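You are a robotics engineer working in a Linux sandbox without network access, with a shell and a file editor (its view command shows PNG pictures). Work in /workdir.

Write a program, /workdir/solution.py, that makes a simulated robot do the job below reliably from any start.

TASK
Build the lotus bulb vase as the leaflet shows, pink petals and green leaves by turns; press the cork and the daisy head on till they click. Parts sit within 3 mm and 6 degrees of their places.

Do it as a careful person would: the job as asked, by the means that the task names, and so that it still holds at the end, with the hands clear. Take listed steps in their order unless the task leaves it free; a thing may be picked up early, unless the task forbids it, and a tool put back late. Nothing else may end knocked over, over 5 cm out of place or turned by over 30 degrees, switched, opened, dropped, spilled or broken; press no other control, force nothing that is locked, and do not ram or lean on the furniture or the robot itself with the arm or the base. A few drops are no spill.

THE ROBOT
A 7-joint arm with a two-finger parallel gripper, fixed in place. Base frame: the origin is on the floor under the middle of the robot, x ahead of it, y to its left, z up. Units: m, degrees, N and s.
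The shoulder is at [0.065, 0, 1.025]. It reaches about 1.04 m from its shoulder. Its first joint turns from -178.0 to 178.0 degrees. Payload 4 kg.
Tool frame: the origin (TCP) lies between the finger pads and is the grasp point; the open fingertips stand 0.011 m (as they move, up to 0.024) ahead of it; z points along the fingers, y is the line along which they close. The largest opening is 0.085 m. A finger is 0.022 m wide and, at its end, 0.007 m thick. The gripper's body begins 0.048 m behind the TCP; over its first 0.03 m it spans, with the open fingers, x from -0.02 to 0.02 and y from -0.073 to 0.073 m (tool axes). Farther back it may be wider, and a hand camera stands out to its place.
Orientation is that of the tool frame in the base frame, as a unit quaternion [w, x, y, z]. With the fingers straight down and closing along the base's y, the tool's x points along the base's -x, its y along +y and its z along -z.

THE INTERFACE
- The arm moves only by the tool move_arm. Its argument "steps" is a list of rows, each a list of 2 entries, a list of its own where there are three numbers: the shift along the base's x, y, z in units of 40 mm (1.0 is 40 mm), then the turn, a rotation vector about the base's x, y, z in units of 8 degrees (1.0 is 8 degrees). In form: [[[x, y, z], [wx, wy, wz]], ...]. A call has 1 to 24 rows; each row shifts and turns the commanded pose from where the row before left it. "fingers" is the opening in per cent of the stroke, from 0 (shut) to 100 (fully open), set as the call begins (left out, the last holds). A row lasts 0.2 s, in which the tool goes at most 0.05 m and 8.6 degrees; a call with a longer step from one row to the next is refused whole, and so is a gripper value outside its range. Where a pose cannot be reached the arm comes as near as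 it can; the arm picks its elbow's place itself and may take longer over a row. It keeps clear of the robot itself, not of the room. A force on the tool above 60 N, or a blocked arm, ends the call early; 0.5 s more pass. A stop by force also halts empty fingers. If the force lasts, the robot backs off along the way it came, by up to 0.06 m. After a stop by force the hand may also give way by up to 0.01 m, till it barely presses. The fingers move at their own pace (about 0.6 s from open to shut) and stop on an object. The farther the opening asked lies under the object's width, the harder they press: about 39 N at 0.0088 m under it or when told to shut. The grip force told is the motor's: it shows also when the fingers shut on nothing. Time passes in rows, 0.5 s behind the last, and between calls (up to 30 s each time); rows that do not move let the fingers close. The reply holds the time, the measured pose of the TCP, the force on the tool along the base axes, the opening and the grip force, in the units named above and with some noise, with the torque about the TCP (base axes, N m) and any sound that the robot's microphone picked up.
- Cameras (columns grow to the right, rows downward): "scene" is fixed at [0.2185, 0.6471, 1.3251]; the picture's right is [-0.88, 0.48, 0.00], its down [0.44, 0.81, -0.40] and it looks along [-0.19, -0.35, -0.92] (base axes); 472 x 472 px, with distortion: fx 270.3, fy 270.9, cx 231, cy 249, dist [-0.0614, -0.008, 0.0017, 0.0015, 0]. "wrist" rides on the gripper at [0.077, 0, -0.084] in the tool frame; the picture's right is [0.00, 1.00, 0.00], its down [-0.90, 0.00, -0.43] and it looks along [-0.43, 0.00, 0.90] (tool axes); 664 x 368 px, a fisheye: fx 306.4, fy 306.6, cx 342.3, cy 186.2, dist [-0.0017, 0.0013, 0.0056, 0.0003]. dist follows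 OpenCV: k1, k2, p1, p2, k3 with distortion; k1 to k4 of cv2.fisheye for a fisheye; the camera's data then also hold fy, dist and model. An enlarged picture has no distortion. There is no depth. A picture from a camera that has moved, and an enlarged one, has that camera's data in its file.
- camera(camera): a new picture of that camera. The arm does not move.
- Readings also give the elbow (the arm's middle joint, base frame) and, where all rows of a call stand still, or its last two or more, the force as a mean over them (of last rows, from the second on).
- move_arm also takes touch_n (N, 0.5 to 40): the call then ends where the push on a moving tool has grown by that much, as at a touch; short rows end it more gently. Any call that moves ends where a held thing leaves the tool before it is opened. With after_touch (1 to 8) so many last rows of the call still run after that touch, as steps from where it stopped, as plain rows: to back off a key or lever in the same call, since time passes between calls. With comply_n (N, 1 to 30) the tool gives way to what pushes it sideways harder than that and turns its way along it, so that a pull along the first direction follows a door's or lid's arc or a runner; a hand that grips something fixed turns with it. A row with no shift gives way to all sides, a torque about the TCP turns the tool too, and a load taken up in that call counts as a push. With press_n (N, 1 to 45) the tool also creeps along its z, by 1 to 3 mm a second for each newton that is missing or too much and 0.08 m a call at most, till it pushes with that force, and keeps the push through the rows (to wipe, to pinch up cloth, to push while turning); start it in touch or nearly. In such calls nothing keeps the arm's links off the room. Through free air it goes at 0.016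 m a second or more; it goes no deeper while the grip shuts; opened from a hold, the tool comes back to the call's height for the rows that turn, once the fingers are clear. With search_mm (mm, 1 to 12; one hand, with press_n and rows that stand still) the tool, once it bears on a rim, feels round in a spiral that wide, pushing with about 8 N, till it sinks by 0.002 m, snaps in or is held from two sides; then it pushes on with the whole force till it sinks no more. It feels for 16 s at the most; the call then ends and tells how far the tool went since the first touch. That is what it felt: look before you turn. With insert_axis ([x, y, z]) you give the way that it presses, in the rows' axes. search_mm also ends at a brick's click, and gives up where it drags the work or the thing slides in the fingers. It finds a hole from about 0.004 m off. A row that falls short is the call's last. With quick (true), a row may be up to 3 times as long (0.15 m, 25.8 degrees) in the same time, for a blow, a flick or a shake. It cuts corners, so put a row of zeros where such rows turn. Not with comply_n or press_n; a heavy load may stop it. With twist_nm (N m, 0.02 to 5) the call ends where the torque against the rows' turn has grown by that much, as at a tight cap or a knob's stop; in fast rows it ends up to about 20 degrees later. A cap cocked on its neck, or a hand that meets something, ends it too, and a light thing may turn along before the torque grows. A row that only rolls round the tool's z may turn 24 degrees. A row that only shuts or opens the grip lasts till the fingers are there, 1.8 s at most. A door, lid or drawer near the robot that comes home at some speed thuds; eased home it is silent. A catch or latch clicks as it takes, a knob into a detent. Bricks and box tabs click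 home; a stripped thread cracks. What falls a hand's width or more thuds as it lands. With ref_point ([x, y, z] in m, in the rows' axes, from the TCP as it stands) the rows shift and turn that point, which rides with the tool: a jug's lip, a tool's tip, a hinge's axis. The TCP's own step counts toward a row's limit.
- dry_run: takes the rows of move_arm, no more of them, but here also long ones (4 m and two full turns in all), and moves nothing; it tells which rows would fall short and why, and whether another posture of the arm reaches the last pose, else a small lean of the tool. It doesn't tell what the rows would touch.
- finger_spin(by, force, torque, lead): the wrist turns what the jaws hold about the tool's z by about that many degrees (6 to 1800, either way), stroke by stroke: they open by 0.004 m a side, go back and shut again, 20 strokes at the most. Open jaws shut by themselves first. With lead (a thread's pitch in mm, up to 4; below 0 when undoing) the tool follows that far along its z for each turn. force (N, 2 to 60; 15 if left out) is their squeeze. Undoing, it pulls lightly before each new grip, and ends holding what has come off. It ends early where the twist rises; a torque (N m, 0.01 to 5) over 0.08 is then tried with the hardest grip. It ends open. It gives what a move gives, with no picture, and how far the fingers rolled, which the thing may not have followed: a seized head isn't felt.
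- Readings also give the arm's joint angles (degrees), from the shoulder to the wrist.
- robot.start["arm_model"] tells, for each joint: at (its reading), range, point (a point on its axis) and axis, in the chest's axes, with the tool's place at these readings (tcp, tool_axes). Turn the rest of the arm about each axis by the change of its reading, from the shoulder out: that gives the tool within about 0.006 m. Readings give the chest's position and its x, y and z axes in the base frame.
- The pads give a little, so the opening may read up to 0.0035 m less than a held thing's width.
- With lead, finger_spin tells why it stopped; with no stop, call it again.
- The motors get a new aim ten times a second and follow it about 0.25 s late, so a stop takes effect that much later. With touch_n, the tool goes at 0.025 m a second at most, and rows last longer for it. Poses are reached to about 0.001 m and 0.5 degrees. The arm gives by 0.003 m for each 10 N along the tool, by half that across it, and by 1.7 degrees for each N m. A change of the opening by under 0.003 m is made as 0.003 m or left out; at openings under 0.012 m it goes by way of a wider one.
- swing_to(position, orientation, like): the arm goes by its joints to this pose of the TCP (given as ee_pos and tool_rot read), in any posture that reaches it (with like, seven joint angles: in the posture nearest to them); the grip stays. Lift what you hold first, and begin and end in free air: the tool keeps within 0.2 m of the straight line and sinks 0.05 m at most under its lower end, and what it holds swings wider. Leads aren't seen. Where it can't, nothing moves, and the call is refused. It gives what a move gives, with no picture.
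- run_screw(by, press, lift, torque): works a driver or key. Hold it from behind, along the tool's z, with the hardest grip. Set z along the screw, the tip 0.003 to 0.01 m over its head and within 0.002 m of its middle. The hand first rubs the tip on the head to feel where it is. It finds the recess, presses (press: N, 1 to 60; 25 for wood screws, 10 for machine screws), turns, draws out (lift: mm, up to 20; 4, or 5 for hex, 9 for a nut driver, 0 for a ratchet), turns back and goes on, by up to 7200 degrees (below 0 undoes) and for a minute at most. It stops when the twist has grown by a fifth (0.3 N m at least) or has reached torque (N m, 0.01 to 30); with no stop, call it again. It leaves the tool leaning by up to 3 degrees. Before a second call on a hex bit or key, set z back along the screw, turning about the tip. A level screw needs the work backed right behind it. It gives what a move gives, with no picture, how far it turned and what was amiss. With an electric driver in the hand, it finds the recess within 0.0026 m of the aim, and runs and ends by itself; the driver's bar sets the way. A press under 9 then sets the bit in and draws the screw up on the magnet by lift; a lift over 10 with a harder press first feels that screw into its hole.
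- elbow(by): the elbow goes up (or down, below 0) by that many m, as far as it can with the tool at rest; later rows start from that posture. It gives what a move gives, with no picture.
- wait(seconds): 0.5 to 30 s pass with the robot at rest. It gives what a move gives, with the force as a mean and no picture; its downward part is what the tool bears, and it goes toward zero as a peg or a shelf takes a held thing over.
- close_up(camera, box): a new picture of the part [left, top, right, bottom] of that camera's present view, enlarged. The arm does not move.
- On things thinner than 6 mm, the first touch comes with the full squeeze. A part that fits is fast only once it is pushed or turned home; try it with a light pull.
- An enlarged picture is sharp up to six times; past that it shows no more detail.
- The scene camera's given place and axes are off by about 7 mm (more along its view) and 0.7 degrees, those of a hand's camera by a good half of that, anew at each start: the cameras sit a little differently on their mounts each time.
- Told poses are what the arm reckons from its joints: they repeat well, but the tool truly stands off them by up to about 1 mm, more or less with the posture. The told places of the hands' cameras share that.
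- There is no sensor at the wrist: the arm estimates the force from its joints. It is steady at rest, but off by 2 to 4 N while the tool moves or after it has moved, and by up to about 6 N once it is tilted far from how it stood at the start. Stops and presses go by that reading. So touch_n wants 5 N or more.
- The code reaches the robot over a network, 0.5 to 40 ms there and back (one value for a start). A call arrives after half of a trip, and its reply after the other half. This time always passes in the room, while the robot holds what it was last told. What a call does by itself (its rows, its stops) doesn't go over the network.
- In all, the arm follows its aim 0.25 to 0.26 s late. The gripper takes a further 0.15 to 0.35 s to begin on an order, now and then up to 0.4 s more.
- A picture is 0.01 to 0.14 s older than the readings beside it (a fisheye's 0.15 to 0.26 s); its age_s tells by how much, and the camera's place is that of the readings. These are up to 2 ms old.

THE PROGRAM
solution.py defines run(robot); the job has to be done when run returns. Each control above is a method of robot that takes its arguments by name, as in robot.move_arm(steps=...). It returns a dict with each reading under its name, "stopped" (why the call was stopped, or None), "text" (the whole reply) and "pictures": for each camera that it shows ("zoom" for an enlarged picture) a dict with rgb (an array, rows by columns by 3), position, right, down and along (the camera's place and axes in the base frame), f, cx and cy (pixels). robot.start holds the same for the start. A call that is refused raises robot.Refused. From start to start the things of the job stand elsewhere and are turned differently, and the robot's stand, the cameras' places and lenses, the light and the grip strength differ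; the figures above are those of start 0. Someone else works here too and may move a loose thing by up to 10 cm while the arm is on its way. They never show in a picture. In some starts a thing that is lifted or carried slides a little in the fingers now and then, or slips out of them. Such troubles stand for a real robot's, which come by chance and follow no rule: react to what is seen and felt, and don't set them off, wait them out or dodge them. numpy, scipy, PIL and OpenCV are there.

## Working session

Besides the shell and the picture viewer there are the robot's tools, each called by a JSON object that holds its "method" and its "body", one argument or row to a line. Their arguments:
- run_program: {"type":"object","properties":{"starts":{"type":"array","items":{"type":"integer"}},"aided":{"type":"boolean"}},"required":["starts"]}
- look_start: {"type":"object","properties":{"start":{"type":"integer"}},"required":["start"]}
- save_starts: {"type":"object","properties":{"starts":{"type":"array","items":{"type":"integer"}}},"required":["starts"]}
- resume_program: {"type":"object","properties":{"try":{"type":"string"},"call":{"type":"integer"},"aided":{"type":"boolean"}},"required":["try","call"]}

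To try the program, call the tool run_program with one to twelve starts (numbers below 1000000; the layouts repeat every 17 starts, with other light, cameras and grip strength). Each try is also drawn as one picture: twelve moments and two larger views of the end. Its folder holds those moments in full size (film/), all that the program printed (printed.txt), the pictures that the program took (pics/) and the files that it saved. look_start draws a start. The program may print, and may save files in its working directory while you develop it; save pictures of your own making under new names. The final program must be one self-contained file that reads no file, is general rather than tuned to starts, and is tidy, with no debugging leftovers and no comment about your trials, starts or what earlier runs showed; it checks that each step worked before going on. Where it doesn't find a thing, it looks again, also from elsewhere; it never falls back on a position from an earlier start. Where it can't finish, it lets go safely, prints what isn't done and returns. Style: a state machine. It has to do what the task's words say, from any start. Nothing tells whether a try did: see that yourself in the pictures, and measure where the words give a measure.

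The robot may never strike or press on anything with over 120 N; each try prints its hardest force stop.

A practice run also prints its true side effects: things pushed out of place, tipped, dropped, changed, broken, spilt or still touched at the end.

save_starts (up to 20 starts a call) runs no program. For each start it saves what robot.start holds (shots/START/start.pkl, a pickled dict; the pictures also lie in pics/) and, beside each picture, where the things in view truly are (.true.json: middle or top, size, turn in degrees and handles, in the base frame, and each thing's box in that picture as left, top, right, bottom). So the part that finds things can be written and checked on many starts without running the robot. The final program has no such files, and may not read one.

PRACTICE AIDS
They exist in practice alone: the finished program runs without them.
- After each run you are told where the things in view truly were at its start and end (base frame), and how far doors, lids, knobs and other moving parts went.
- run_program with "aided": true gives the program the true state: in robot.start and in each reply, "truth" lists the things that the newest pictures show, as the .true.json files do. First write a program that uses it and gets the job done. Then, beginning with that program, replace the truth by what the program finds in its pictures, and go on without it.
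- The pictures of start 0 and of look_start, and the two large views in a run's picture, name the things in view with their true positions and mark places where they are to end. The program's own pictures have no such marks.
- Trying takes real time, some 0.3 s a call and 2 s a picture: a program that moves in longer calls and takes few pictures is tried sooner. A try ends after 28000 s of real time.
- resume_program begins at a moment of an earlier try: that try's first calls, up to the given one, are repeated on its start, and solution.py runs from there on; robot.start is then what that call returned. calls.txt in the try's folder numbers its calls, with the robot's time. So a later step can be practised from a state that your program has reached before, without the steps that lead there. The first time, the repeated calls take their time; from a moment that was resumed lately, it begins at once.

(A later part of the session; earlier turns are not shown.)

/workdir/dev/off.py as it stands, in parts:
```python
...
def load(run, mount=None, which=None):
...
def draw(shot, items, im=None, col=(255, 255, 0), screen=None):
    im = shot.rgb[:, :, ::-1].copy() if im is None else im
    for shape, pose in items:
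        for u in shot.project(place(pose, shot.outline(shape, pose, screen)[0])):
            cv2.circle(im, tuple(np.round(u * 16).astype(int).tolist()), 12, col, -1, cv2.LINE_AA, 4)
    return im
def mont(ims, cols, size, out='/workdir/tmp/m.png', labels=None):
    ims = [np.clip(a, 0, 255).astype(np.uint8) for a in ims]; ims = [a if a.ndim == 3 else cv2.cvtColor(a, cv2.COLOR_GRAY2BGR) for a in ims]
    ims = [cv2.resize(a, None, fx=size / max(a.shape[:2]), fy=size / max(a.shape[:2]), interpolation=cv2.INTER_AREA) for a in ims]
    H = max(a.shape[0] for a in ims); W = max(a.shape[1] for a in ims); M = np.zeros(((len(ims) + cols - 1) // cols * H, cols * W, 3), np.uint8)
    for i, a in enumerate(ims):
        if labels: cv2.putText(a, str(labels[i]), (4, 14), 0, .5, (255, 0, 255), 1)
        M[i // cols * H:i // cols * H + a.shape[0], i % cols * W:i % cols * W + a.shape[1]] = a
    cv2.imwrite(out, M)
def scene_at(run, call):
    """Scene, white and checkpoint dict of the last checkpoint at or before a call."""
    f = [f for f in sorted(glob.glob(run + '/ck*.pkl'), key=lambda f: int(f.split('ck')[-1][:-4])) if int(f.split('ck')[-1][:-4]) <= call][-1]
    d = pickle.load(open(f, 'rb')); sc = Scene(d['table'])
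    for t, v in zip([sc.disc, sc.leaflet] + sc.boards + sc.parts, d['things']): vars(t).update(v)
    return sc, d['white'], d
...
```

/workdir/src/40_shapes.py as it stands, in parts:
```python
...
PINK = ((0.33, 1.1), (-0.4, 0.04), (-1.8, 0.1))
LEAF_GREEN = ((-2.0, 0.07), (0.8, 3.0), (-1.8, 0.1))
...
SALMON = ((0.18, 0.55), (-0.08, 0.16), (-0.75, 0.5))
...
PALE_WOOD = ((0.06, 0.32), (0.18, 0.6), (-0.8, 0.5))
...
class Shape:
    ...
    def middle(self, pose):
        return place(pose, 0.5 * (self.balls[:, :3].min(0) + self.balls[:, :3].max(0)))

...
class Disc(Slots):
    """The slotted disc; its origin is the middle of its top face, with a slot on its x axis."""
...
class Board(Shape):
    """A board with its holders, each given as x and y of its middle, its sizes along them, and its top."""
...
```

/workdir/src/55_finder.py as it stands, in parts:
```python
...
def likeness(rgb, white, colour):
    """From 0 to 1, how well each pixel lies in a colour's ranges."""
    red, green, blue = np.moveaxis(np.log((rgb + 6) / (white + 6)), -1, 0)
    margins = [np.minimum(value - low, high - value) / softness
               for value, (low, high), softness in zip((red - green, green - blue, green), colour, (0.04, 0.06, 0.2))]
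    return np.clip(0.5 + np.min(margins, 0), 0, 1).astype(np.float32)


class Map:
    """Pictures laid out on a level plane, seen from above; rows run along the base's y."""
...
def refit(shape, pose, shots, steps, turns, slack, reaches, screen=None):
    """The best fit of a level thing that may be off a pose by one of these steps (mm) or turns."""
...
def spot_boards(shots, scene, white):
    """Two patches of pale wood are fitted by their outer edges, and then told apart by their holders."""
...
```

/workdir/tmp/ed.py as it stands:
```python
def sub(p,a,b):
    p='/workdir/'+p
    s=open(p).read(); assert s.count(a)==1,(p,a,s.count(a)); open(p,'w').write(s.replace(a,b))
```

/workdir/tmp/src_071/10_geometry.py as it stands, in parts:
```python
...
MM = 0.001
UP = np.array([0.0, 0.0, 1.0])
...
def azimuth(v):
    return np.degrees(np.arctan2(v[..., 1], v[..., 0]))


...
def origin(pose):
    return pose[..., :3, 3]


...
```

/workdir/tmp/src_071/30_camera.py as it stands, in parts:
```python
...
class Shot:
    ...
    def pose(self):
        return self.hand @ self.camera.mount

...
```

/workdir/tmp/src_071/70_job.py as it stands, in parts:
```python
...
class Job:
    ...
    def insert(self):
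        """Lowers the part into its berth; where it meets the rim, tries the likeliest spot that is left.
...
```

```bash
cd /workdir; sed -n 1,75p src/55_finder.py; echo ...; sed -n 128,230p src/55_finder.py; sed -n 1,24p src/40_shapes.py
```

```text
# ------------------------------------------------------------------------------------ finding

Sighting = namedtuple("Sighting", "merit pose")


def likeness(rgb, white, colour):
    """From 0 to 1, how well each pixel lies in a colour's ranges."""
    red, green, blue = np.moveaxis(np.log((rgb + 6) / (white + 6)), -1, 0)
    margins = [np.minimum(value - low, high - value) / softness
               for value, (low, high), softness in zip((red - green, green - blue, green), colour, (0.04, 0.06, 0.2))]
    return np.clip(0.5 + np.min(margins, 0), 0, 1).astype(np.float32)


class Map:
    """Pictures laid out on a level plane, seen from above; rows run along the base's y."""

    def __init__(self, shots, middle, half, step):
        self.step = step
        offsets = np.arange(-half, half, step)
        self.points = middle + np.stack([*np.meshgrid(offsets, offsets), np.zeros((len(offsets),) * 2)], -1)
        weights, total = 1e-6, 0.0
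        for shot in shots:
            pixels = shot.project(self.points)
            weight = shot.sample(pixels, shot.unhidden()) * (0.3 / length(self.points - shot.eye)) ** 6
            weights, total = weights + weight, total + weight[..., None] * shot.sample(pixels)
        self.seen = (weights > 2e-6).astype(np.float32)
        self.rgb = (total / weights[..., None]).astype(np.float32)

    def stencil(self, half):
        offsets = np.arange(-int(half / self.step), int(half / self.step) + 1) * self.step
        return np.stack([*np.meshgrid(offsets, offsets), np.zeros((len(offsets),) * 2)], -1)

    @staticmethod
    def mean(image, weights):
        return cv2.filter2D(image, -1, (weights / np.abs(weights).sum()).astype(np.float32), borderType=cv2.BORDER_CONSTANT)

    def best_stamp(self, image, patches, yaws, allowed=1.0):
        """Where a set of rectangles (x0, x1, y0, y1, sign) matches an image best."""
        signed, best = (2 * image - 1) * self.seen, Sighting(-np.inf, None)
        stencil = self.stencil(np.abs(patches)[:, :4].max() * 1.45)
        for yaw in yaws:
            x, y, _ = np.moveaxis(stencil @ turn(UP, yaw), -1, 0)
            inside = [(x > x0) & (x < x1) & (y > y0) & (y < y1) for x0, x1, y0, y1, _ in patches]
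            merit = allowed * self.mean(signed, sum(patch[4] * mask / mask.sum() for patch, mask in zip(patches, inside)))
            if merit.max() > best.merit:
                best = Sighting(merit.max(), yawed(yaw, self.points.reshape(-1, 3)[merit.argmax()]))
        return best


def spot_disc(shot, middle, half, heights):
    """The place that looks most like eight dark slots on an even face."""
    best = Sighting(0.0, None)
    for height in heights:
        above = Map([shot], np.r_[middle[:2], height], half, 2 * MM)
        dark, stencil = darkness(above.rgb), above.stencil(Disc.RADIUS)
        off = np.abs(length(stencil) - Disc.SLOT_RADIUS)
        ring, face = np.exp(-0.5 * (off / (1.5 * MM)) ** 2), (off > 6 * MM) & (off < 20 * MM)
        wave = [above.mean(dark, ring * part(np.radians(8 * azimuth(stencil)))) for part in (np.cos, np.sin)]
        rough = np.sqrt(np.maximum(above.mean(dark ** 2, face) - above.mean(dark, face) ** 2, 0))
        merit = np.hypot(*wave) / (rough + 0.1) * (above.mean(above.seen, face) > 0.9)
        at = np.unravel_index(merit.argmax(), merit.shape)
        if merit[at] > best.merit:
            best = Sighting(merit[at], yawed(np.degrees(np.arctan2(wave[1][at], wave[0][at])) / 8, above.points[at]))
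    return best


def spot_rim(shots, pose, half):
    """The circle of the disc's size near a pose that has the most edges along it, whatever stands inside it."""
    maps, edges = [Map([shot], origin(pose), half, MM) for shot in shots], 0.0
    for above in maps:
        down, right = np.gradient(cv2.GaussianBlur(darkness(above.rgb), (0, 0), 1.0))
        edges += (right + 1j * down) ** 2 / (right ** 2 + down ** 2 + 0.02 ** 2) * cv2.erode(above.seen, np.ones((9, 9)))
    stencil = maps[0].stencil(Disc.RADIUS + 3 * MM)
...

class Sketch:
    """A shot reduced to what the search for parts needs: colours, and the directions of its edges."""
    PIXELS_PER_METRE = 2000

    def __init__(self, shot, scene, white, middle=None):
        self.shot, self.scene = shot, scene
        self.scale = shot.scale(shot.at_height(shot.size / 2, scene.table + 0.025) if middle is None else middle)
        self.shrink = min(1.0, self.PIXELS_PER_METRE / self.scale)
        rgb = cv2.resize(shot.image, None, fx=self.shrink, fy=self.shrink, interpolation=cv2.INTER_AREA)
        dx, dy = (cv2.Sobel(np.log(rgb + 25), -1, *order) / 8 for order in ((1, 0), (0, 1)))
        tensor = np.stack([(dx * dx - dy * dy).sum(2), (2 * dx * dy).sum(2), (dx * dx + dy * dy).sum(2)], -1)
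        self.grain = cv2.GaussianBlur(tensor[..., :2] / (tensor[..., 2:] + 0.002), (0, 0), 1.3)
        self.colour = lru_cache(None)(lambda colour: likeness(rgb, white, colour))

    def read(self, image, pixels):
        return self.shot.sample((pixels + 0.5) * self.shrink - 0.5, image)

    def seeds(self, shape):
        """Pixels round which the shape's first colour gathers, as a patch or as a ring; on that colour, a ring of edges."""
        inner, outer, share = shape.patch
        distance = length(np.moveaxis(np.mgrid[-75:76, -75:76], 0, -1)) / (self.shrink * self.scale * MM)
        colour = self.colour(shape.marks[0][0])
        patch = (distance >= inner) * (distance < outer) * (1 - 0.5 * (distance / outer) ** 2)
        gathered = Map.mean(colour, patch) if not inner else np.maximum(*[
            Map.mean(image, patch) - Map.mean(image, distance < 0.5 * inner)
            for image in (colour, colour * np.minimum(2 * length(self.grain), 1))])
        spacing = int(2 * max(outer, 12) * MM * self.shrink * self.scale)
        peaks = np.argwhere((gathered == ndimage.maximum_filter(gathered, spacing)) & (gathered > share))
        peaks = peaks[np.argsort(-gathered[tuple(peaks.T)])][:10]
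        return (peaks[:, ::-1] + 0.5) / self.shrink - 0.5

    def merits(self, shape, pose, floor, shifts=np.zeros((1, 2)), screen=None):
        """How well the shape's outline and colours match the picture, for each shift of it in pixels."""
        shot = self.shot
        eye = place(inverse(pose), shot.eye)
        points, tangents, _ = shape.outline(eye)
        points, tangents = place(pose, points), tangents @ pose[:3, :3].T
        some = np.nonzero(points[:, 2] > floor - MM)[0][::1 + len(points) // 80 * (len(shifts) > 1)]
        pixels = shot.project(points[some])
        shown = shot.sample(pixels, shot.unhidden())
        if screen is not None:
            shown = shown * ~screen(points[some], shot.eye)
        tx, ty = unit(shot.project(points[some] + 1e-4 * tangents[some]) - pixels).T
        expected = np.stack([ty * ty - tx * tx, -2 * tx * ty], 1) * shown[:, None]
        edges = np.einsum("spk,pk->s", self.read(self.grain, pixels + shifts[:, None]), expected)
        colours = np.mean([self.read(self.colour(colour), shot.project(place(pose, marks)) + shifts[:, None]).mean(1)
                           for colour, marks in shape.marks_from(eye)], 0)
        return edges / max(shown.sum(), (0.85 if screen is None else 0.25) * len(shown), 1) + 0.3 * colours

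    def posed(self, shape, rotation, pixel, floor, sunk):
        """The shape resting at this level, with the middle of its first marks behind a pixel."""
        balls = place_balls(frame(rotation), shape.balls)
        middle = rotation @ shape.marks[0][1].mean(0)
        height = floor - sunk * MM - (balls[:, 2] - balls[:, 3]).min() + middle[2]
        return frame(rotation, self.shot.at_height(pixel, height) - middle)

    def scan(self, shape, rest, pixel, yaws, reach):
        """The best merit, yaw and pixel for one way of resting."""
        tilt, twist, sunk = rest
        floor = self.scene.table + (Board.HOLDER if sunk else Board.THICKNESS) * MM
        spread = np.arange(-reach, reach + 0.1, 1.2) * MM * self.scale
        shifts, results = np.stack(np.meshgrid(spread, spread), -1).reshape(-1, 2), []
        for yaw in yaws:
            pose = self.posed(shape, resting(yaw, tilt, twist), pixel, floor, sunk)
            merits = self.merits(shape.above(sunk), pose, floor, shifts)
            results.append((merits.max(), yaw, pixel + shifts[merits.argmax()], rest))
        return max(results, key=first)

    def recognise(self, shape, pixel, screen):
        """The resting pose near a seed that explains the picture best."""
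        square = azimuth(self.scene.boards[0].pose[:3, 0]) + np.array([0, 180])
        scans = [self.scan(shape, rest, pixel, square if rest[2] else np.arange(0, 360, 12) if rest[0] % 180 else shape.spins, 12)
                 for rest in shape.rests]
        sightings = [Sighting(0.0, None)]
        for merit, yaw, at, rest in scans:
            if merit < max(max(scans, key=first)[0] - 0.2, 0.3):
                continue
            _, yaw, at, (tilt, twist, sunk) = self.scan(shape, rest, at, [yaw] if rest[2] else yaw + np.arange(-9, 10, 3), 3.6)
            rotation = resting(yaw, tilt, twist)
            balls = place_balls(self.posed(shape, rotation, at, self.scene.table, 0), shape.balls)
            low = balls[balls[:, 2] - balls[:, 3] < self.scene.table + 4 * MM, :3]
            for floor in np.unique(self.scene.floor(low[:, None] + core(8, 0)).round(4)):
                if sunk and floor < self.scene.table + 16 * MM:
                    continue
                guess, lean = self.posed(shape, rotation, at, floor, sunk), 2.0 if sunk else 0.7
                about = level(guess) if sunk else frame(origin=place(guess, shape.marks[0][1].mean(0)))
                pose, _ = fit(shape.above(sunk), guess, [self.shot], (3, 3, 0.4, lean, lean, 8), about, screen, (3, 2, 1, 0.5))
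                sightings.append(Sighting(self.merits(shape.above(sunk), pose, floor)[0], pose))
        return max(sightings, key=first)

    def sightings(self, part, near=None, within=0.03):
        """Things in the picture that look like this part and are not some other known thing."""
        shot, scene = self.shot, self.scene
        screen, found = scene.screen(part), []
        for pixel in self.seeds(part.shape):
            ray = shot.ray(pixel)
            path = shot.eye + ray * np.linspace(0, (scene.table - shot.eye[2]) / min(ray[2], -0.2), 200)[:, None]
            if (near is None or length(path - near).min() < within) and not scene.claims(path, part):
                found.append(self.recognise(part.shape, pixel, screen))
        return [sighting for sighting in found if sighting.pose is not None]




# ------------------------------------------------------------------------------------ shapes
# Sizes are written in mm.  Every shape stands on its own z axis.

# The hand's pose in the part's frame, the width held, how awkward it is, and a shift (tool axes) that presses it on the floor.
Grip = namedtuple("Grip", "hand width cost sink", defaults=[np.zeros(3)])

# Colours, as ranges of log(red / green), log(green / blue) and log(green), measured against the disc's white.
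PINK = ((0.33, 1.1), (-0.4, 0.04), (-1.8, 0.1))
LEAF_GREEN = ((-2.0, 0.07), (0.8, 3.0), (-1.8, 0.1))
STEM_GREEN = ((-2.5, -0.6), (0.6, 3.0), (-1.8, 0.2))
YELLOW = ((0.08, 0.32), (1.0, 3.5), (-0.9, 0.5))
TAN = ((0.245, 0.46), (0.38, 1.3), (-1.6, 0.1))
SALMON = ((0.18, 0.55), (-0.08, 0.16), (-0.75, 0.5))
WHITE = ((-0.1, 0.09), (-0.12, 0.15), (-1.0, 0.6))
BLACK = ((-1.5, 1.5), (-1.5, 1.5), (-5.0, -1.7))
PALE_WOOD = ((0.06, 0.32), (0.18, 0.6), (-0.8, 0.5))
IN_GLARE = {PINK: ((0.22, 0.5), (-0.4, -0.05), (-1.0, 0.4)), LEAF_GREEN: ((-2.0, -0.1), (0.15, 1.0), (-1.0, 0.4))}


def pinkness(rgb):
    return (0.5 * (rgb[..., 0] + rgb[..., 2]) - rgb[..., 1]) / (rgb.mean(-1) + 10)
```

```bash
cd /workdir; cat > tmp/a.py <<'E'
import sys; sys.path.insert(0,'dev')
from off import *
run='runs/072_start163'
sc,white,d=scene_at(run,78); print('white',white)
S=load(run,d['mount'],which=[1,10,11,12,13,14,15]); 
print({n:s.rgb.shape for n,s in S.items()})
ims=[]
for n in (10,11,14):
    s=S[n]; ims+= [s.rgb[:,:,::-1], 255*np.stack([likeness(s.image,white,SALMON),likeness(s.image,white,LEAF_GREEN),likeness(s.image,white,PINK)],-1)]
mont(ims,4,400)
for p in sc.parts: print(p.name, None if p.pose is None else p.shape.middle(p.pose)*1000, None if p.last is None else origin(p.last)*1000)
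E
python3 tmp/a.py
```

```text
white [254.63 254.56 254.58]
{1: (368, 664, 3), 10: (664, 664, 3), 11: (664, 664, 3), 12: (664, 664, 3), 13: (664, 664, 3), 14: (664, 664, 3), 15: (664, 664, 3)}
large ring [412.29 372.01 785.55] None
bulb None None
small ring [508.91 148.21 778.08] None
cork [647.72 284.84 773.51] None
petal [249.36 470.02 811.43] None
petal [131.15 561.28 811.47] None
petal None None
petal None None
leaf [207.79 501.23 800.5 ] None
leaf [168.53 531.62 800.5 ] None
leaf None [553.95 256.13 769.99]
leaf None [516.48 277.86 770.  ]
stem [597.22 229.27 807.05] None
daisy [529.9   26.68 779.07] None
```

View /workdir/tmp/m.png

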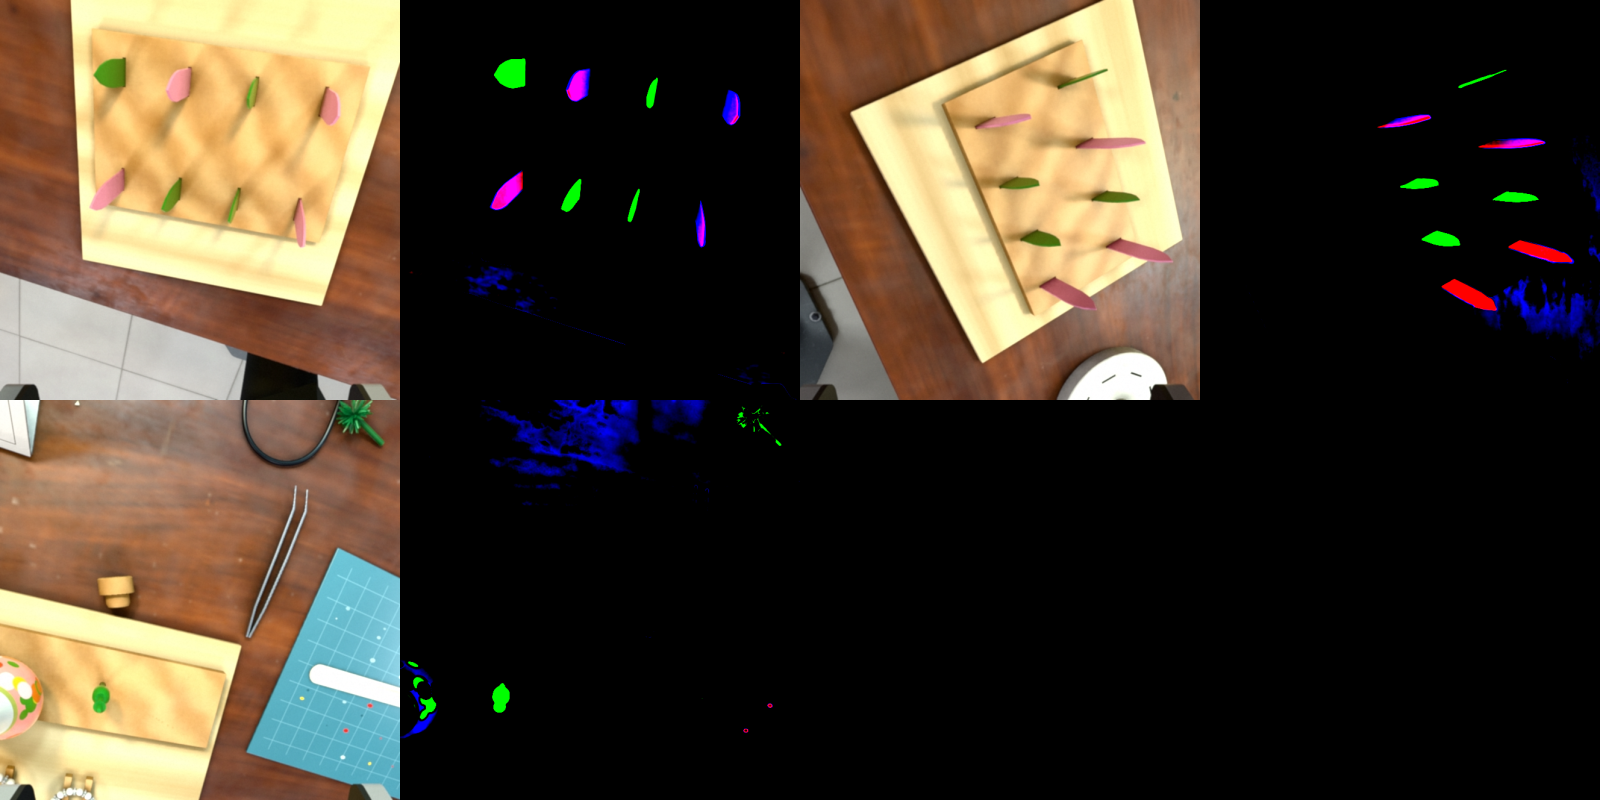

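```bash
cd /workdir; sed -n 75,112p src/55_finder.py; grep -n "class Board" -A42 src/40_shapes.py; cat > tmp/a.py <<'E'
import sys; sys.path.insert(0,'dev')
from off import *
run='runs/072_start163'
sc,white,d=scene_at(run,78)
S=load(run,d['mount'],which=[1,3,4,10,11]); 
for b in sc.boards: print(b.name, origin(b.pose)*1000, azimuth(b.pose[:3,0]))
mont([draw(s,[(b.shape,b.pose) for b in sc.boards],col=(255,0,0)) for s in S.values()],3,530)
E
python3 tmp/a.py
```

```text
    stencil = maps[0].stencil(Disc.RADIUS + 3 * MM)
    ring = np.exp(-0.5 * ((length(stencil) - Disc.RADIUS) / MM) ** 2 + 2j * np.radians(azimuth(stencil)))
    merit = (Map.mean(edges.real, ring.real) + Map.mean(edges.imag, ring.imag)) / len(maps)
    return Sighting(merit.max(), frame(pose[:3, :3], maps[0].points.reshape(-1, 3)[merit.argmax()]))


def refit(shape, pose, shots, steps, turns, slack, reaches, screen=None):
    """The best fit of a level thing that may be off a pose by one of these steps (mm) or turns."""
    best = Sighting(0.0, pose)
    guesses = [shifted(pose, [x * MM, y * MM, 0]) for x, y in sorted(product(steps, repeat=2), key=length)]
    for guess in guesses + [pose @ yawed(angle) for angle in turns]:
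        found, support = fit(shape, guess, shots, slack, screen=screen, reaches=reaches)
        best = Sighting(support, found) if support > best.merit + 0.05 else best
        if best.merit > 0.8:
            break
    return best


def refit_board(board, shots, screen=None):
    return refit(board.shape, board.pose, shots, (-8, 0, 8), (), (5, 5, 0.1, 0.01, 0.01, 2), (6, 4, 2, 1), screen)


def spot_boards(shots, scene, white):
    """Two patches of pale wood are fitted by their outer edges, and then told apart by their holders."""
    above = Map(shots, origin(scene.disc.pose) + (Board.THICKNESS * MM - Disc.THICKNESS) * UP, 0.6, 4 * MM)
    wood, allowed = likeness(above.rgb, white, PALE_WOOD), 1.0
    patches = [(-0.12, 0.12, -0.12, 0.12, 4), (-0.15, -0.13, -0.12, 0.12, -1), (0.13, 0.15, -0.12, 0.12, -1),
               (-0.12, 0.12, -0.15, -0.13, -1), (-0.12, 0.12, 0.13, 0.15, -1)]
    found = []
    for _ in scene.boards:
        rough = above.best_stamp(wood, patches, range(0, 90, 3), allowed).pose
        allowed = allowed * (length(above.points - origin(rough)) > 0.22)
        guesses, slack = [along(rough @ yawed(yaw), -Board.THICKNESS * MM) for yaw in (0, 90)], (8, 8, 0.1, 0.01, 0.01, 3)
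        bare = max((refit(Board([]), guess, shots, (-8, 0, 8), (-4, 4), slack, (12, 8, 4, 2, 1)) for guess in guesses), key=first)
        turned = [bare.pose, bare.pose @ yawed(180)]
        found.append([max((fit(board.shape, guess, shots, slack, reaches=(4, 2, 1))[::-1] for guess in turned), key=first)
                      for board in scene.boards])
    straight, crossed = (found[0][0], found[1][1]), (found[1][0], found[0][1])
275:class Board(Shape):
276-    """A board with its holders, each given as x and y of its middle, its sizes along them, and its top."""
277-    SIZE, THICKNESS, HOLDER, SLOT_DEPTH = (240, 260), 8, 19, 10
278-
279-    def __init__(self, holders, slots=()):
280-        slabs = [np.array([(x + i * a / 2, y + j * b / 2, top) for i, j in ((-1, -1), (1, -1), (1, 1), (-1, 1))]) * MM
281-                 for x, y, a, b, top in [(0, 0, *self.SIZE, self.THICKNESS)] + holders]
282-        self.solids = [prism(slab) for slab in slabs]
283-        self.edges = joined([piece for slab in slabs for piece in polygon(slab, 4 * MM)])
284-        self.mouths = [yawed(90, MM * np.array(slot)) for slot in slots]
285-
286-    def outline(self, eye):
287-        return self.edges
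288-
289-
290-class Leaflet(Shape):
291-    """The leaflet's A-frame; its origin is the middle of the printed face's lower edge, and y points behind."""
292-    WIDTH, DEPTH, HEIGHT, MARGIN = 0.42, 0.193, 0.265, 0.008
293-
294-    def __init__(self):
295-        foot, ridge = np.array([self.WIDTH / 2, 0, 0]), np.array([0, self.DEPTH / 2, self.HEIGHT])
296-        front, back = unit(np.cross(foot, ridge)), unit(np.cross(foot, ridge)) * [1, -1, 1]
297-        planes = np.array([[*front, 0], [*back, -back @ ridge], [1, 0, 0, -foot[0]], [-1, 0, 0, -foot[0]], [*UP, -ridge[2]]])
298-        self.solids = [planes - [0, 0, 0, self.MARGIN]]
299-        self.edges = joined([line(-foot, foot, -ridge, 5 * MM), line(foot, foot + ridge, foot, 3 * MM),
300-                             line(-foot, ridge - foot, -foot, 3 * MM)])
301-
302-    def outline(self, eye):
303-        return self.edges
304-
305-
306-PITCHES = np.arange(-170, 181, 10)
307-GLOBE = [(30 * np.cos(a), 41.5 + 30 * np.sin(a)) for a in np.radians(np.arange(-55, 41, 0.5))]
308-
309-BULB = Lathe([(11, 0), (12, 1.5), (12, 10), (17, 10), (17, 12), (15, 12), (15, 15.5)] + GLOBE +
310-             [(19, 69), (16.2, 76), (14.4, 83), (13.4, 88), (12.9, 91), (12.9, 108.4), (12.2, 110)],
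311-             [(11, 0), (17, 10), (12.2, 110), (9.8, 110)], [(0, 0, 0), (0, 0, 10), (105, 0, 0)],
312-             [(SALMON, core(20, 32, 51)), (BLACK, core(5, 102))], (0, 31, 0.15))
313-BULB.allow(100, 26, [8], [-20, -10, 0, 10, 20])
314-BULB.allow(41.5, 60, [8, 13], PITCHES, cost=0.5)
315-
316-CORK = Lathe([(8, 0), (9.4, 2.5), (9.4, 10), (13.5, 10), (13.5, 20.8), (12.5, 22)],
317-             [(8, 0), (13.5, 10), (12.5, 22), (3.5, 22)], [(0, 0, 0), (67, 0, 0), (90, 0, 0), (180, 0, 0)],
petal board [173.56 496.58 759.99] 142.6365106358754
trimmings board [537.03 183.89 760.  ] -44.93513094042461
```

View /workdir/tmp/m.png

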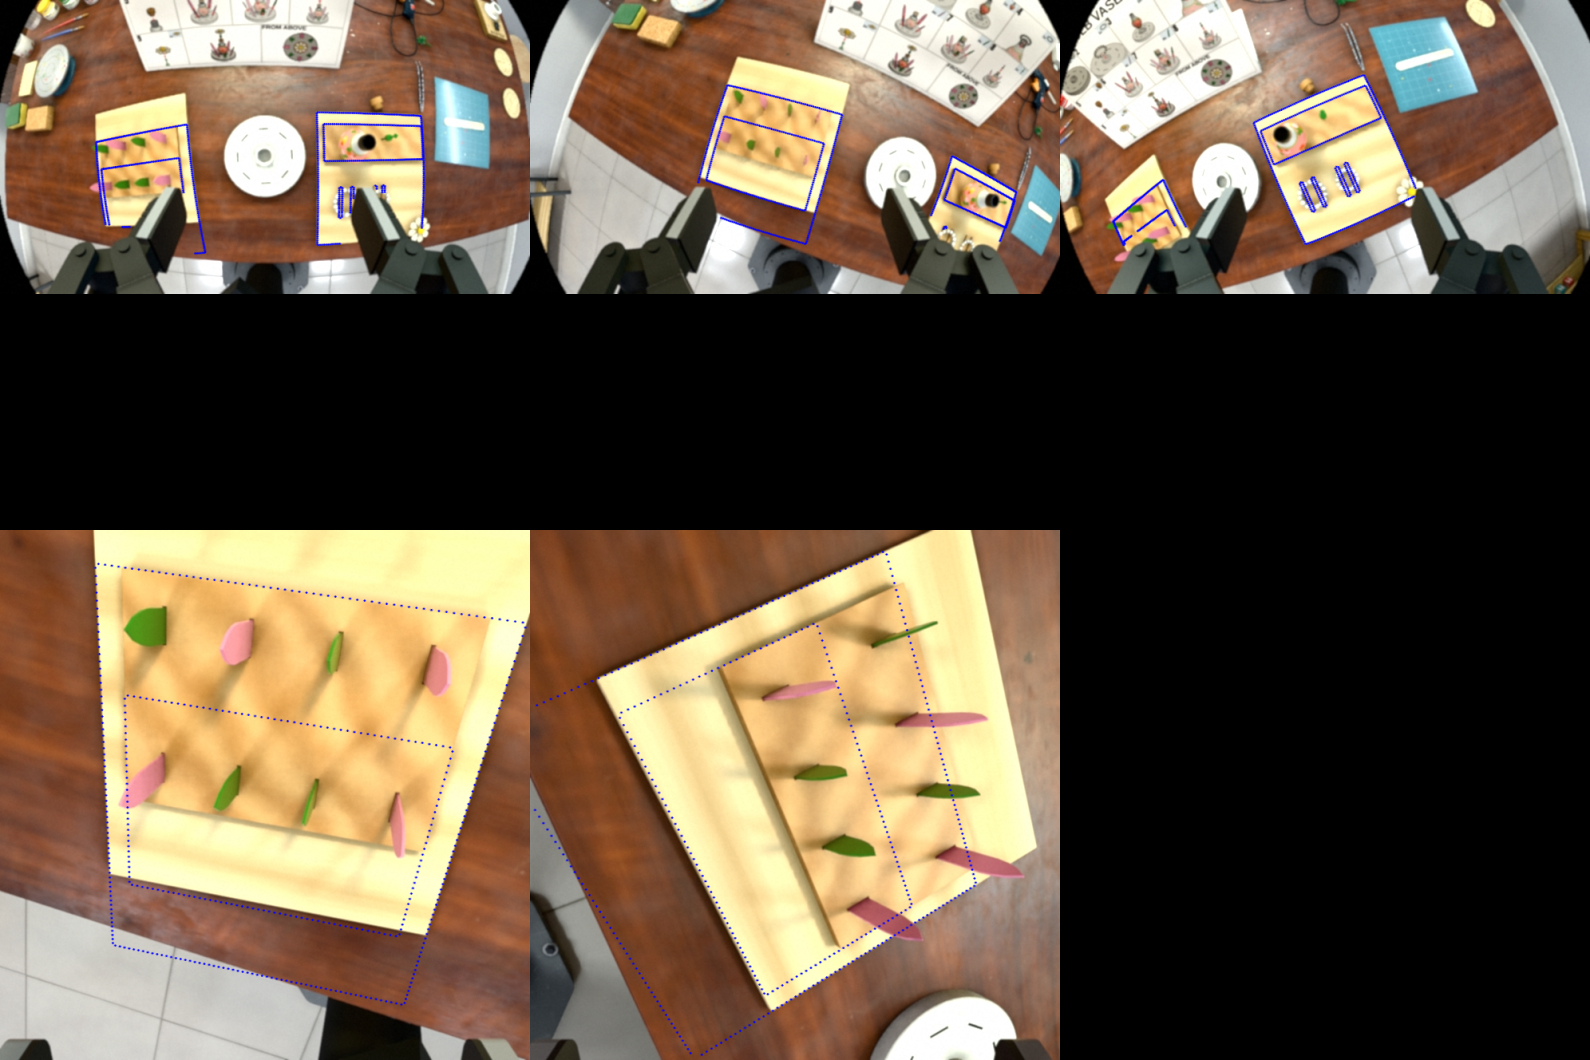

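```bash
cd /workdir; ls tmp/*.py | tr '\n' ' '; grep -l spot_boards tmp/*.py dev/*.py | grep -v sol; cat > tmp/a.py <<'E'
import sys; sys.path.insert(0,'dev')
from off import *
import os
W=[]
for run in sorted(glob.glob('runs/0[4-7]*')):
    fs=sorted(glob.glob(run+'/ck*.pkl'))
    if not fs or not os.path.exists(run+'/shot001.pkl'): continue
    d=pickle.load(open(fs[0],'rb')); W.append((run[5:],np.round(d['white'])))
W.sort(key=lambda w:-w[1].min())
print(len(W)); print(' '.join('%s:%s'%(r,w.astype(int)) for r,w in W[:24])); print('...',' '.join('%s:%s'%(r,w.astype(int)) for r,w in W[-6:]))
print('max ch >=250:',sum(w.max()>=250 for r,w in W))
E
python3 tmp/a.py
```

```text
tmp/a.py tmp/b.py tmp/boards.py tmp/c88.py tmp/ck.py tmp/cnt.py tmp/ctan.py tmp/d.py tmp/dbg.py tmp/dbg2.py tmp/dr.py tmp/e.py tmp/e1.py tmp/e2.py tmp/e3.py tmp/e4.py tmp/e5.py tmp/ed.py tmp/h.py tmp/h2.py tmp/h76.py tmp/hcmp.py tmp/mc_disc.py tmp/mem.py tmp/mk.py tmp/pl.py tmp/r91.py tmp/routes.py tmp/scatter.py tmp/sl.py tmp/sol.py tmp/solution_071.py tmp/st.py tmp/study_off.py tmp/t1.py tmp/t2.py tmp/t3.py tmp/t4.py tmp/tw.py tmp/unused.py tmp/v207.py tmp/boards.py
tmp/mem.py
92
072_start163:[255 255 255] 065_start126:[255 255 253] 066_start208:[255 255 249] 056_start77:[255 255 244] 056_start85:[254 255 244] 070_start138:[252 254 242] 057_start92:[253 254 240] 040_start55:[254 255 239] 065_start114:[254 254 236] 072_start158:[255 255 236] 045_start66:[252 254 235] 045_start64:[238 246 233] 062_start102:[255 254 232] 065_start120:[252 250 232] 056_start88:[250 251 231] 065_start143:[245 241 226] 066_start203:[236 245 226] 070_start136:[240 242 225] 042_start61:[239 242 224] 042_start69:[254 249 223] 045_start63:[247 241 223] 057_start99:[239 242 223] 070_start141:[236 241 223] 065_start119:[243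 242 222]
... 057_start93:[191 196 183] 042_start87:[211 204 182] 066_start201:[190 197 181] 040_start71:[198 195 177] 056_start79:[196 194 169] 042_start60:[187 183 166]
max ch >=250: 16
```

```bash
cd /workdir; cat tmp/boards.py
```

```text
import sys,os; sys.path.insert(0,'dev')
from off import *
from multiprocessing import Pool
def one(run):
    ck=sorted(glob.glob(run+'/ck*.pkl'))[0]; call=int(ck[-7:-4])
    if call>75: return
    sc,white,d=scene_at(run,call)
    S=load(run,d['mount'],which=range(1,22)); W=[s for s in S.values() if s.fisheye][-3:]
    close=[s for s in S.values() if not s.fisheye and s.n>W[-1].n+5][:6]
    order=sorted(sc.boards,key=lambda b:-azimuth(origin(b.pose)))
    ref=[refit_board(Thing('',sh,b.pose),close).pose for sh,b in zip((PETAL_BOARD,TRIMMINGS_BOARD),order)]
    out=[]
    for shots in (W,W[-2:],list(load(run,None,which=[1]+[s.n for s in W]).values())[-3:]):
        t=time.time(); r=spot_boards(shots,sc,white)
        out.append('%.2f %.2f %.1f %.1f %.1f'%(r[0].merit,r[1].merit,gap(r[0].pose,ref[0])[0]*1e3,gap(r[1].pose,ref[1])[0]*1e3,gap(r[1].pose,ref[1])[1]))
    return run[5:]+' '+' | '.join(out)+' %.1fs'%(time.time()-t)
runs=[r for r in sorted(glob.glob('runs/0[4-6]*')) if os.path.exists(r+'/shot015.pkl') and glob.glob(r+'/ck*.pkl')]
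with Pool(2) as p: R=[r for r in p.map(one,runs) if r]
open('tmp/boards.txt','w').write('\n'.join(R))
```

```bash
cd /workdir; cp tmp/boards.txt tmp/boards_old.txt; sed -i "s#runs/0\[4-6\]\*#runs/0[4-7]*#" tmp/boards.py; cat > tmp/a.py <<'E'
import sys; sys.path.insert(0,'dev')
from off import *
ims=[]
for run in ('runs/072_start163','runs/066_start208','runs/065_start126','runs/042_start60'):
    ck=sorted(glob.glob(run+'/ck*.pkl'))[0]; sc,white,d=scene_at(run,int(ck[-7:-4]))
    S=load(run,d['mount'],which=range(1,9)); W=[s for s in S.values() if s.fisheye][-3:]
    above = Map(W, origin(sc.disc.pose) + (Board.THICKNESS * MM - Disc.THICKNESS) * UP, 0.6, 4 * MM)
    ims+=[above.rgb[:,:,::-1].copy(), 255*likeness(above.rgb,white,PALE_WOOD), 255*likeness(above.rgb,white,((-0.04,0.32),(0.18,0.6),(-0.8,0.5)))]
    print(run,[ '%.2f'%s.merit for s in spot_boards(W,sc,white)])
mont(ims,6,262)
E
python3 tmp/a.py; awk '{print $2; print $3}' tmp/boards_old.txt | sort -n | head -12 | tr '\n' ' '
```

```text
runs/072_start163 ['0.58', '0.80']
runs/066_start208 ['0.92', '0.76']
runs/065_start126 ['0.82', '0.79']
runs/042_start60 ['0.93', '0.86']
0.73 0.74 0.75 0.75 0.76 0.76 0.76 0.76 0.77 0.77 0.77 0.77 
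```

View /workdir/tmp/m.png

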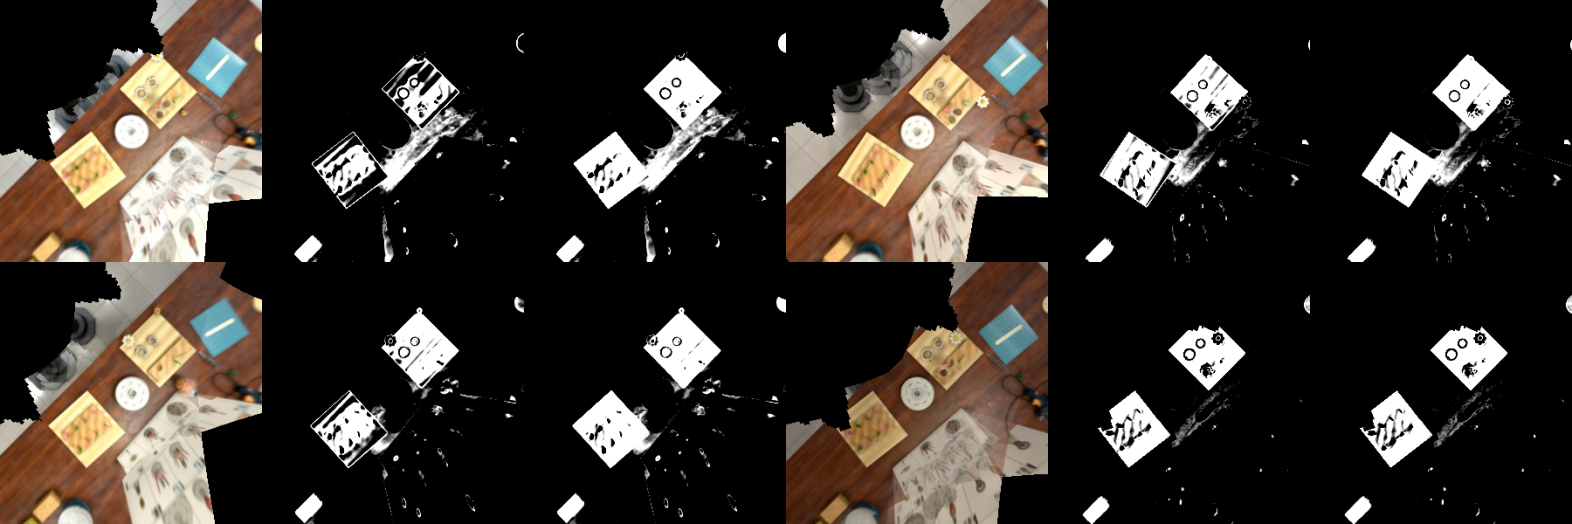

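```bash
cd /workdir; python3 - <<'E'
import sys; sys.path.insert(0,'tmp')
from ed import sub
sub('src/55_finder.py','''        bare = max((refit(Board([]), guess, shots, (-8, 0, 8), (-4, 4), slack, (12, 8, 4, 2, 1)) for guess in guesses), key=first)
''','''        for steps in ((-8, 0, 8), range(-60, 61, 20)):
            bare = max((refit(Board([]), guess, shots, steps, (-4, 4), slack, (12, 8, 4, 2, 1)) for guess in guesses), key=first)
            if bare.merit > 0.8:
                break
''')
E
cat > tmp/a.py <<'E'
import sys; sys.path.insert(0,'dev')
from off import *
r0=sol.refit
def rf(shape,*a,**k):
    r=r0(shape,*a,**k); print('%.2f'%r.merit,end=' '); return r
sol.refit=rf
for run in ('runs/072_start163','runs/066_start208','runs/065_start126','runs/042_start60','runs/070_start138','runs/056_start77'):
    ck=sorted(glob.glob(run+'/ck*.pkl'))[0]; sc,white,d=scene_at(run,int(ck[-7:-4]))
    S=load(run,d['mount'],which=range(1,9)); W=[s for s in S.values() if s.fisheye][-3:]
    t=time.time(); r=spot_boards(W,sc,white)
    print(run,[ ('%.2f'%s.merit, np.round(origin(s.pose)*1e3)) for s in r],'%.1fs'%(time.time()-t))
E
python3 tmp/a.py; sed -i 's/^PALE_WOOD = .*/PALE_WOOD = ((-0.04, 0.32), (0.18, 0.75), (-0.8, 0.5))/' src/40_shapes.py; grep -n PALE_WOOD src/*.py; python3 tmp/a.py;  python3 tmp/boards.py; python3 - <<'E'
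import numpy as np
R=[l.replace('|','').split() for l in open('/workdir/tmp/boards.txt')]
print(len(R))
for r in R:
    v=np.array(r[1:16],float).reshape(3,5)
    if v[:,:2].min()<.7 or v[:2,2:4].max()>4 or v[2,2:4].max()>14: print(' '.join(r))
E
```

```text
0.53 0.69 0.60 0.92 0.67 0.94 runs/072_start163 [('0.85', array([213., 549., 760.])), ('0.80', array([537., 184., 760.]))] 5.6s
0.63 0.92 0.56 0.99 runs/066_start208 [('0.92', array([230., 645., 760.])), ('0.76', array([556., 291., 760.]))] 2.2s
0.55 0.91 0.50 0.99 runs/065_start126 [('0.82', array([387., 516., 760.])), ('0.79', array([714., 150., 760.]))] 2.7s
0.66 0.98 0.66 0.96 runs/042_start60 [('0.93', array([151., 503., 760.])), ('0.86', array([496., 148., 760.]))] 2.0s
0.62 0.95 0.58 0.99 runs/070_start138 [('0.83', array([261., 588., 760.])), ('0.81', array([609., 243., 760.]))] 2.2s
0.68 0.97 0.68 0.97 runs/056_start77 [('0.92', array([150., 502., 760.])), ('0.85', array([495., 148., 760.]))] 2.0s
src/40_shapes.py:18:PALE_WOOD = ((-0.04, 0.32), (0.18, 0.75), (-0.8, 0.5))
src/55_finder.py:100:    wood, allowed = likeness(above.rgb, white, PALE_WOOD), 1.0
0.59 0.93 0.63 0.94 runs/072_start163 [('0.85', array([213., 549., 760.])), ('0.80', array([537., 184., 760.]))] 2.1s
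0.63 0.92 0.65 0.99 runs/066_start208 [('0.92', array([230., 645., 760.])), ('0.76', array([556., 291., 760.]))] 2.2s
0.55 0.92 0.60 0.99 runs/065_start126 [('0.82', array([387., 516., 760.])), ('0.78', array([714., 150., 760.]))] 2.2s
0.66 0.98 0.66 0.96 runs/042_start60 [('0.93', array([151., 503., 760.])), ('0.86', array([496., 148., 760.]))] 1.9s
0.62 0.95 0.58 0.99 runs/070_start138 [('0.83', array([261., 588., 760.])), ('0.81', array([609., 243., 760.]))] 2.3s
0.68 0.97 0.68 0.97 runs/056_start77 [('0.92', array([150., 502., 760.])), ('0.85', array([495., 148., 760.]))] 2.1s
Still running in the background as job /tmp/bash_jobs.1000/7a09efb9fe96 (pid 6183).
```

```bash
cd /workdir; awk '/APPROACH cork/{f=1} f' runs/072_start161/log.txt | awk '/APPROACH petal/{exit} 1' | grep -v "^     #" | cut -c1-150 | awk '/^       at/{printf "%s", $0; next} {print "\n" $0}' | sed 's/  */ /g; s/aim \[[^]]*\]//g' | grep -v '^$' | cut -c1-420 | head -60
```

```text
APPROACH cork #246 cpu 110
 plan w27 cost 2.16 lean 21->50 roll -41->-131 final ('bulb', 0) [-15.8 0. 29.3] pitch 50 open 41 cpu 110
 confirm cork True 0.90/0.96 [720.2 178.3 772.4] tilt 67.0 moved [ 0.6 -0.8 0. ] shot 55
GRASP cork #250 cpu 111
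CARRY cork #256 cpu 111
 measure cork 0.97/0.77 [ 0.91 -0.17 0.86] mm [-0.6 -0.7 0.3] deg shot 57 of 1 off axis [11]
 disc 1.00 [ 0.08 -0.52 -0.01] mm [-0. -0. 0.1] deg shot 58
INSERT cork #263 cpu 112
 at [-1.3 -0.1 12.4]  at [-0.4 -0.2 11.7]  at [-0.3 -0.3 11.5]  at [-0.7 0. 11.9]  at [ 0.2 -0.2 11.9]  at [-0.1 -0.1 12. ]  at [ 0.5 -0.3 3.8]  at [ 0.5 -0.1 3.9]  at [ 0.3 -0. 3.8]  at [-0.7 -0.4 11.5]  at [-0.8 -0.3 11.4]  at [-0.5 -0. 11.2]  at [-0.6 0.3 11.5]  at [-0.6 0.3 11.3]  at [-0.4 0.3 11.7]  at [0.1 0.5 3.7]  at [-0.1 0.5 3.8]  at [-0.2 0.7 3.7]  at [-0.8 -0.2 11.6]  at [ 0.1 -0.1 11.8]  at [-0.9 0.3 12.
RECOVER cork #359 cpu 115 the cork does not go in
 short 13.64
BACK_OUT cork #359 cpu 115
 plan w27 cost 0.00 lean -1->49 roll -137->-137 final ('bulb', 0) [-16.2 -4.3 28.6] pitch 49 open 27 cpu 115
CARRY cork #360 cpu 115
 measure cork 0.93/0.75 [0.16 0.02 0.06] mm [-0.1 -0.5 0.2] deg shot 60 of 1 off axis [11]
 disc 1.00 [0.54 0.6 0.04] mm [-0. -0. 0.] deg shot 61
INSERT cork #367 cpu 117
 at [ 0.8 0.3 12.1]  at [ 0.2 -0.1 11.9]  at [0.4 0.3 3.8]  at [0.5 0.2 3.8]  at [0.3 0.1 4. ]  at [ 0.1 -0.5 12.2]  at [-0. -0.3 11.9]  at [-0.2 -0.4 11.7]  at [-0.1 0.1 3.9]  at [-0.1 0.2 3.9]  at [0.1 0.6 3.8]  at [-1.5 0.3 11.7]  at [-0.2 0.1 12. ]  at [-0.1 0.7 12.1]  at [-0.4 0.5 12.4]  at [-0.2 0.7 11.4]  at [ 0.5 1. 11.5]  at [-0.2 0.5 11.5]  at [-0.5 0.4 11.5]  at [-0.3 0.4 3.8]  at [-0.3 0.7 3.8]  at [-0.4 
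RECOVER cork #458 cpu 119 the cork does not go in
 short 14.16
BACK_OUT cork #458 cpu 119
 plan w27 cost 0.00 lean -1->49 roll -131->-131 final ('bulb', 0) [-16.1 -4.3 28.7] pitch 49 open 27 cpu 120
CARRY cork #459 cpu 120
 measure cork 0.98/0.78 [-0.04 -0.2 -0.02] mm [-0.4 0.1 0.2] deg shot 63 of 1 off axis [11]
 disc 1.00 [-0.26 -0.13 0.03] mm [-0. -0. -0.] deg shot 64
INSERT cork #465 cpu 121
 at [-0.1 1. 11.7]  at [-0.1 0.5 11.2]  at [ 0.1 0.3 11. ]  at [-0.2 0.4 12.1]  at [-0. 0.4 12.1]  at [ 0.2 0.2 11.6]  at [ 0.2 0.2 12. ]  at [ 0. 0.4 12.2]  at [0.2 0.8 3.7]  at [-0. 1.1 3.7]  at [0.5 0.8 3.8]  at [ 0.4 -0.4 11.6]  at [ 0.2 -0.2 11.6]  at [0.3 0.1 4. ]  at [0.2 0.6 4. ]  at [0.2 0.6 4. ]  at [ 1.2 -0.3 11.4]  at [ 1. -0.1 11.4]  at [0.4 0. 3.7]  at [0.5 0.2 3.9]  at [0.6 0.4 3.7]  at [ 1.1 -0. 12. ]
RECOVER cork #549 cpu 123 the cork does not go in
 short 13.39
BACK_OUT cork #549 cpu 123
 plan w27 cost 0.00 lean -1->21 roll -107->-107 final ('table', None) [-16.1 -4.2 28.7] pitch 49 open 27 cpu 131
CARRY cork #550 cpu 131
 measure cork 0.94/0.74 [ 8.5 1.93 -3.89] mm [ 1.9 -8.1 -0.6] deg shot 66 of 1 off axis [6]
SET_DOWN cork #556 cpu 134
RELEASE cork #557 cpu 134
 short -0.49
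APPROACH cork #560 cpu 135
 plan w27 cost 0.36 lean 47->20 roll 156->-95 final ('bulb', 0) [ 7.1 0. 35.4] pitch 20 open 41 cpu 136
 confirm cork True 0.84/0.93 [565.7 112.4 781. ] tilt 90.0 moved [-2.4 -2.2 0.7] shot 67
 plan w27 cost 2.16 lean 40->50 roll -24->131 final ('bulb', 0) [-15.8 0. 29.3] pitch 50 open 41 cpu 137
 confirm cork True 0.80/0.85 [564.7 111.6 781. ] tilt 90.0 moved [-1. -0.8 0. ] shot 68
GRASP cork #571 cpu 138
CARRY cork #580 cpu 138
 measure cork 0.85/0.66 [ 0.75 -0.31 0.77] mm [-0.3 -0.3 -0.2] deg shot 70 of 1 off axis [11]
 disc 1.00 [-0.4 0.6 0. ] mm [ 0. 0. -0.1] deg shot 71
INSERT cork #589 cpu 141
 at [-0. -0.3 12.8]  at [-0.5 -0.6 12.4]  at [ 0.5 -0.1 11.8]  at [-0.4 0.4 11.8]  at [-0. 0.8 12. ]  at [ 0.4 0.1 12. ]  at [ 0.2 0. 11.9]  at [ 0.3 -0.8 3.5]  at [ 0.1 -0.9 3.5]  at [ 0.1 -1.1 3.5] 
RELEASE cork #601 cpu 142
 short 3.46
CHECK cork #604 cpu 142
 measure cork 0.93/0.78 [-0.15 -0.86 2.94] mm [ 0.9 -0.2 0. ] deg shot 72 of 1 off axis [20]
 off [-0.15 -0.86 2.94] mm [ 0.9 -0.2 0. ] deg
PRESS cork #606 cpu 142
CHECK cork #632 cpu 142
 measure cork 0.94/0.89 [-0.14 -0.35 -0.12] mm [ 0.3 -0. -0. ] deg shot 73 of 1 off axis [25]
 off [-0.14 -0.35 -0.12] mm [ 0.3 -0. -0. ] deg
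CHOOSE cork #634 cpu 142
```

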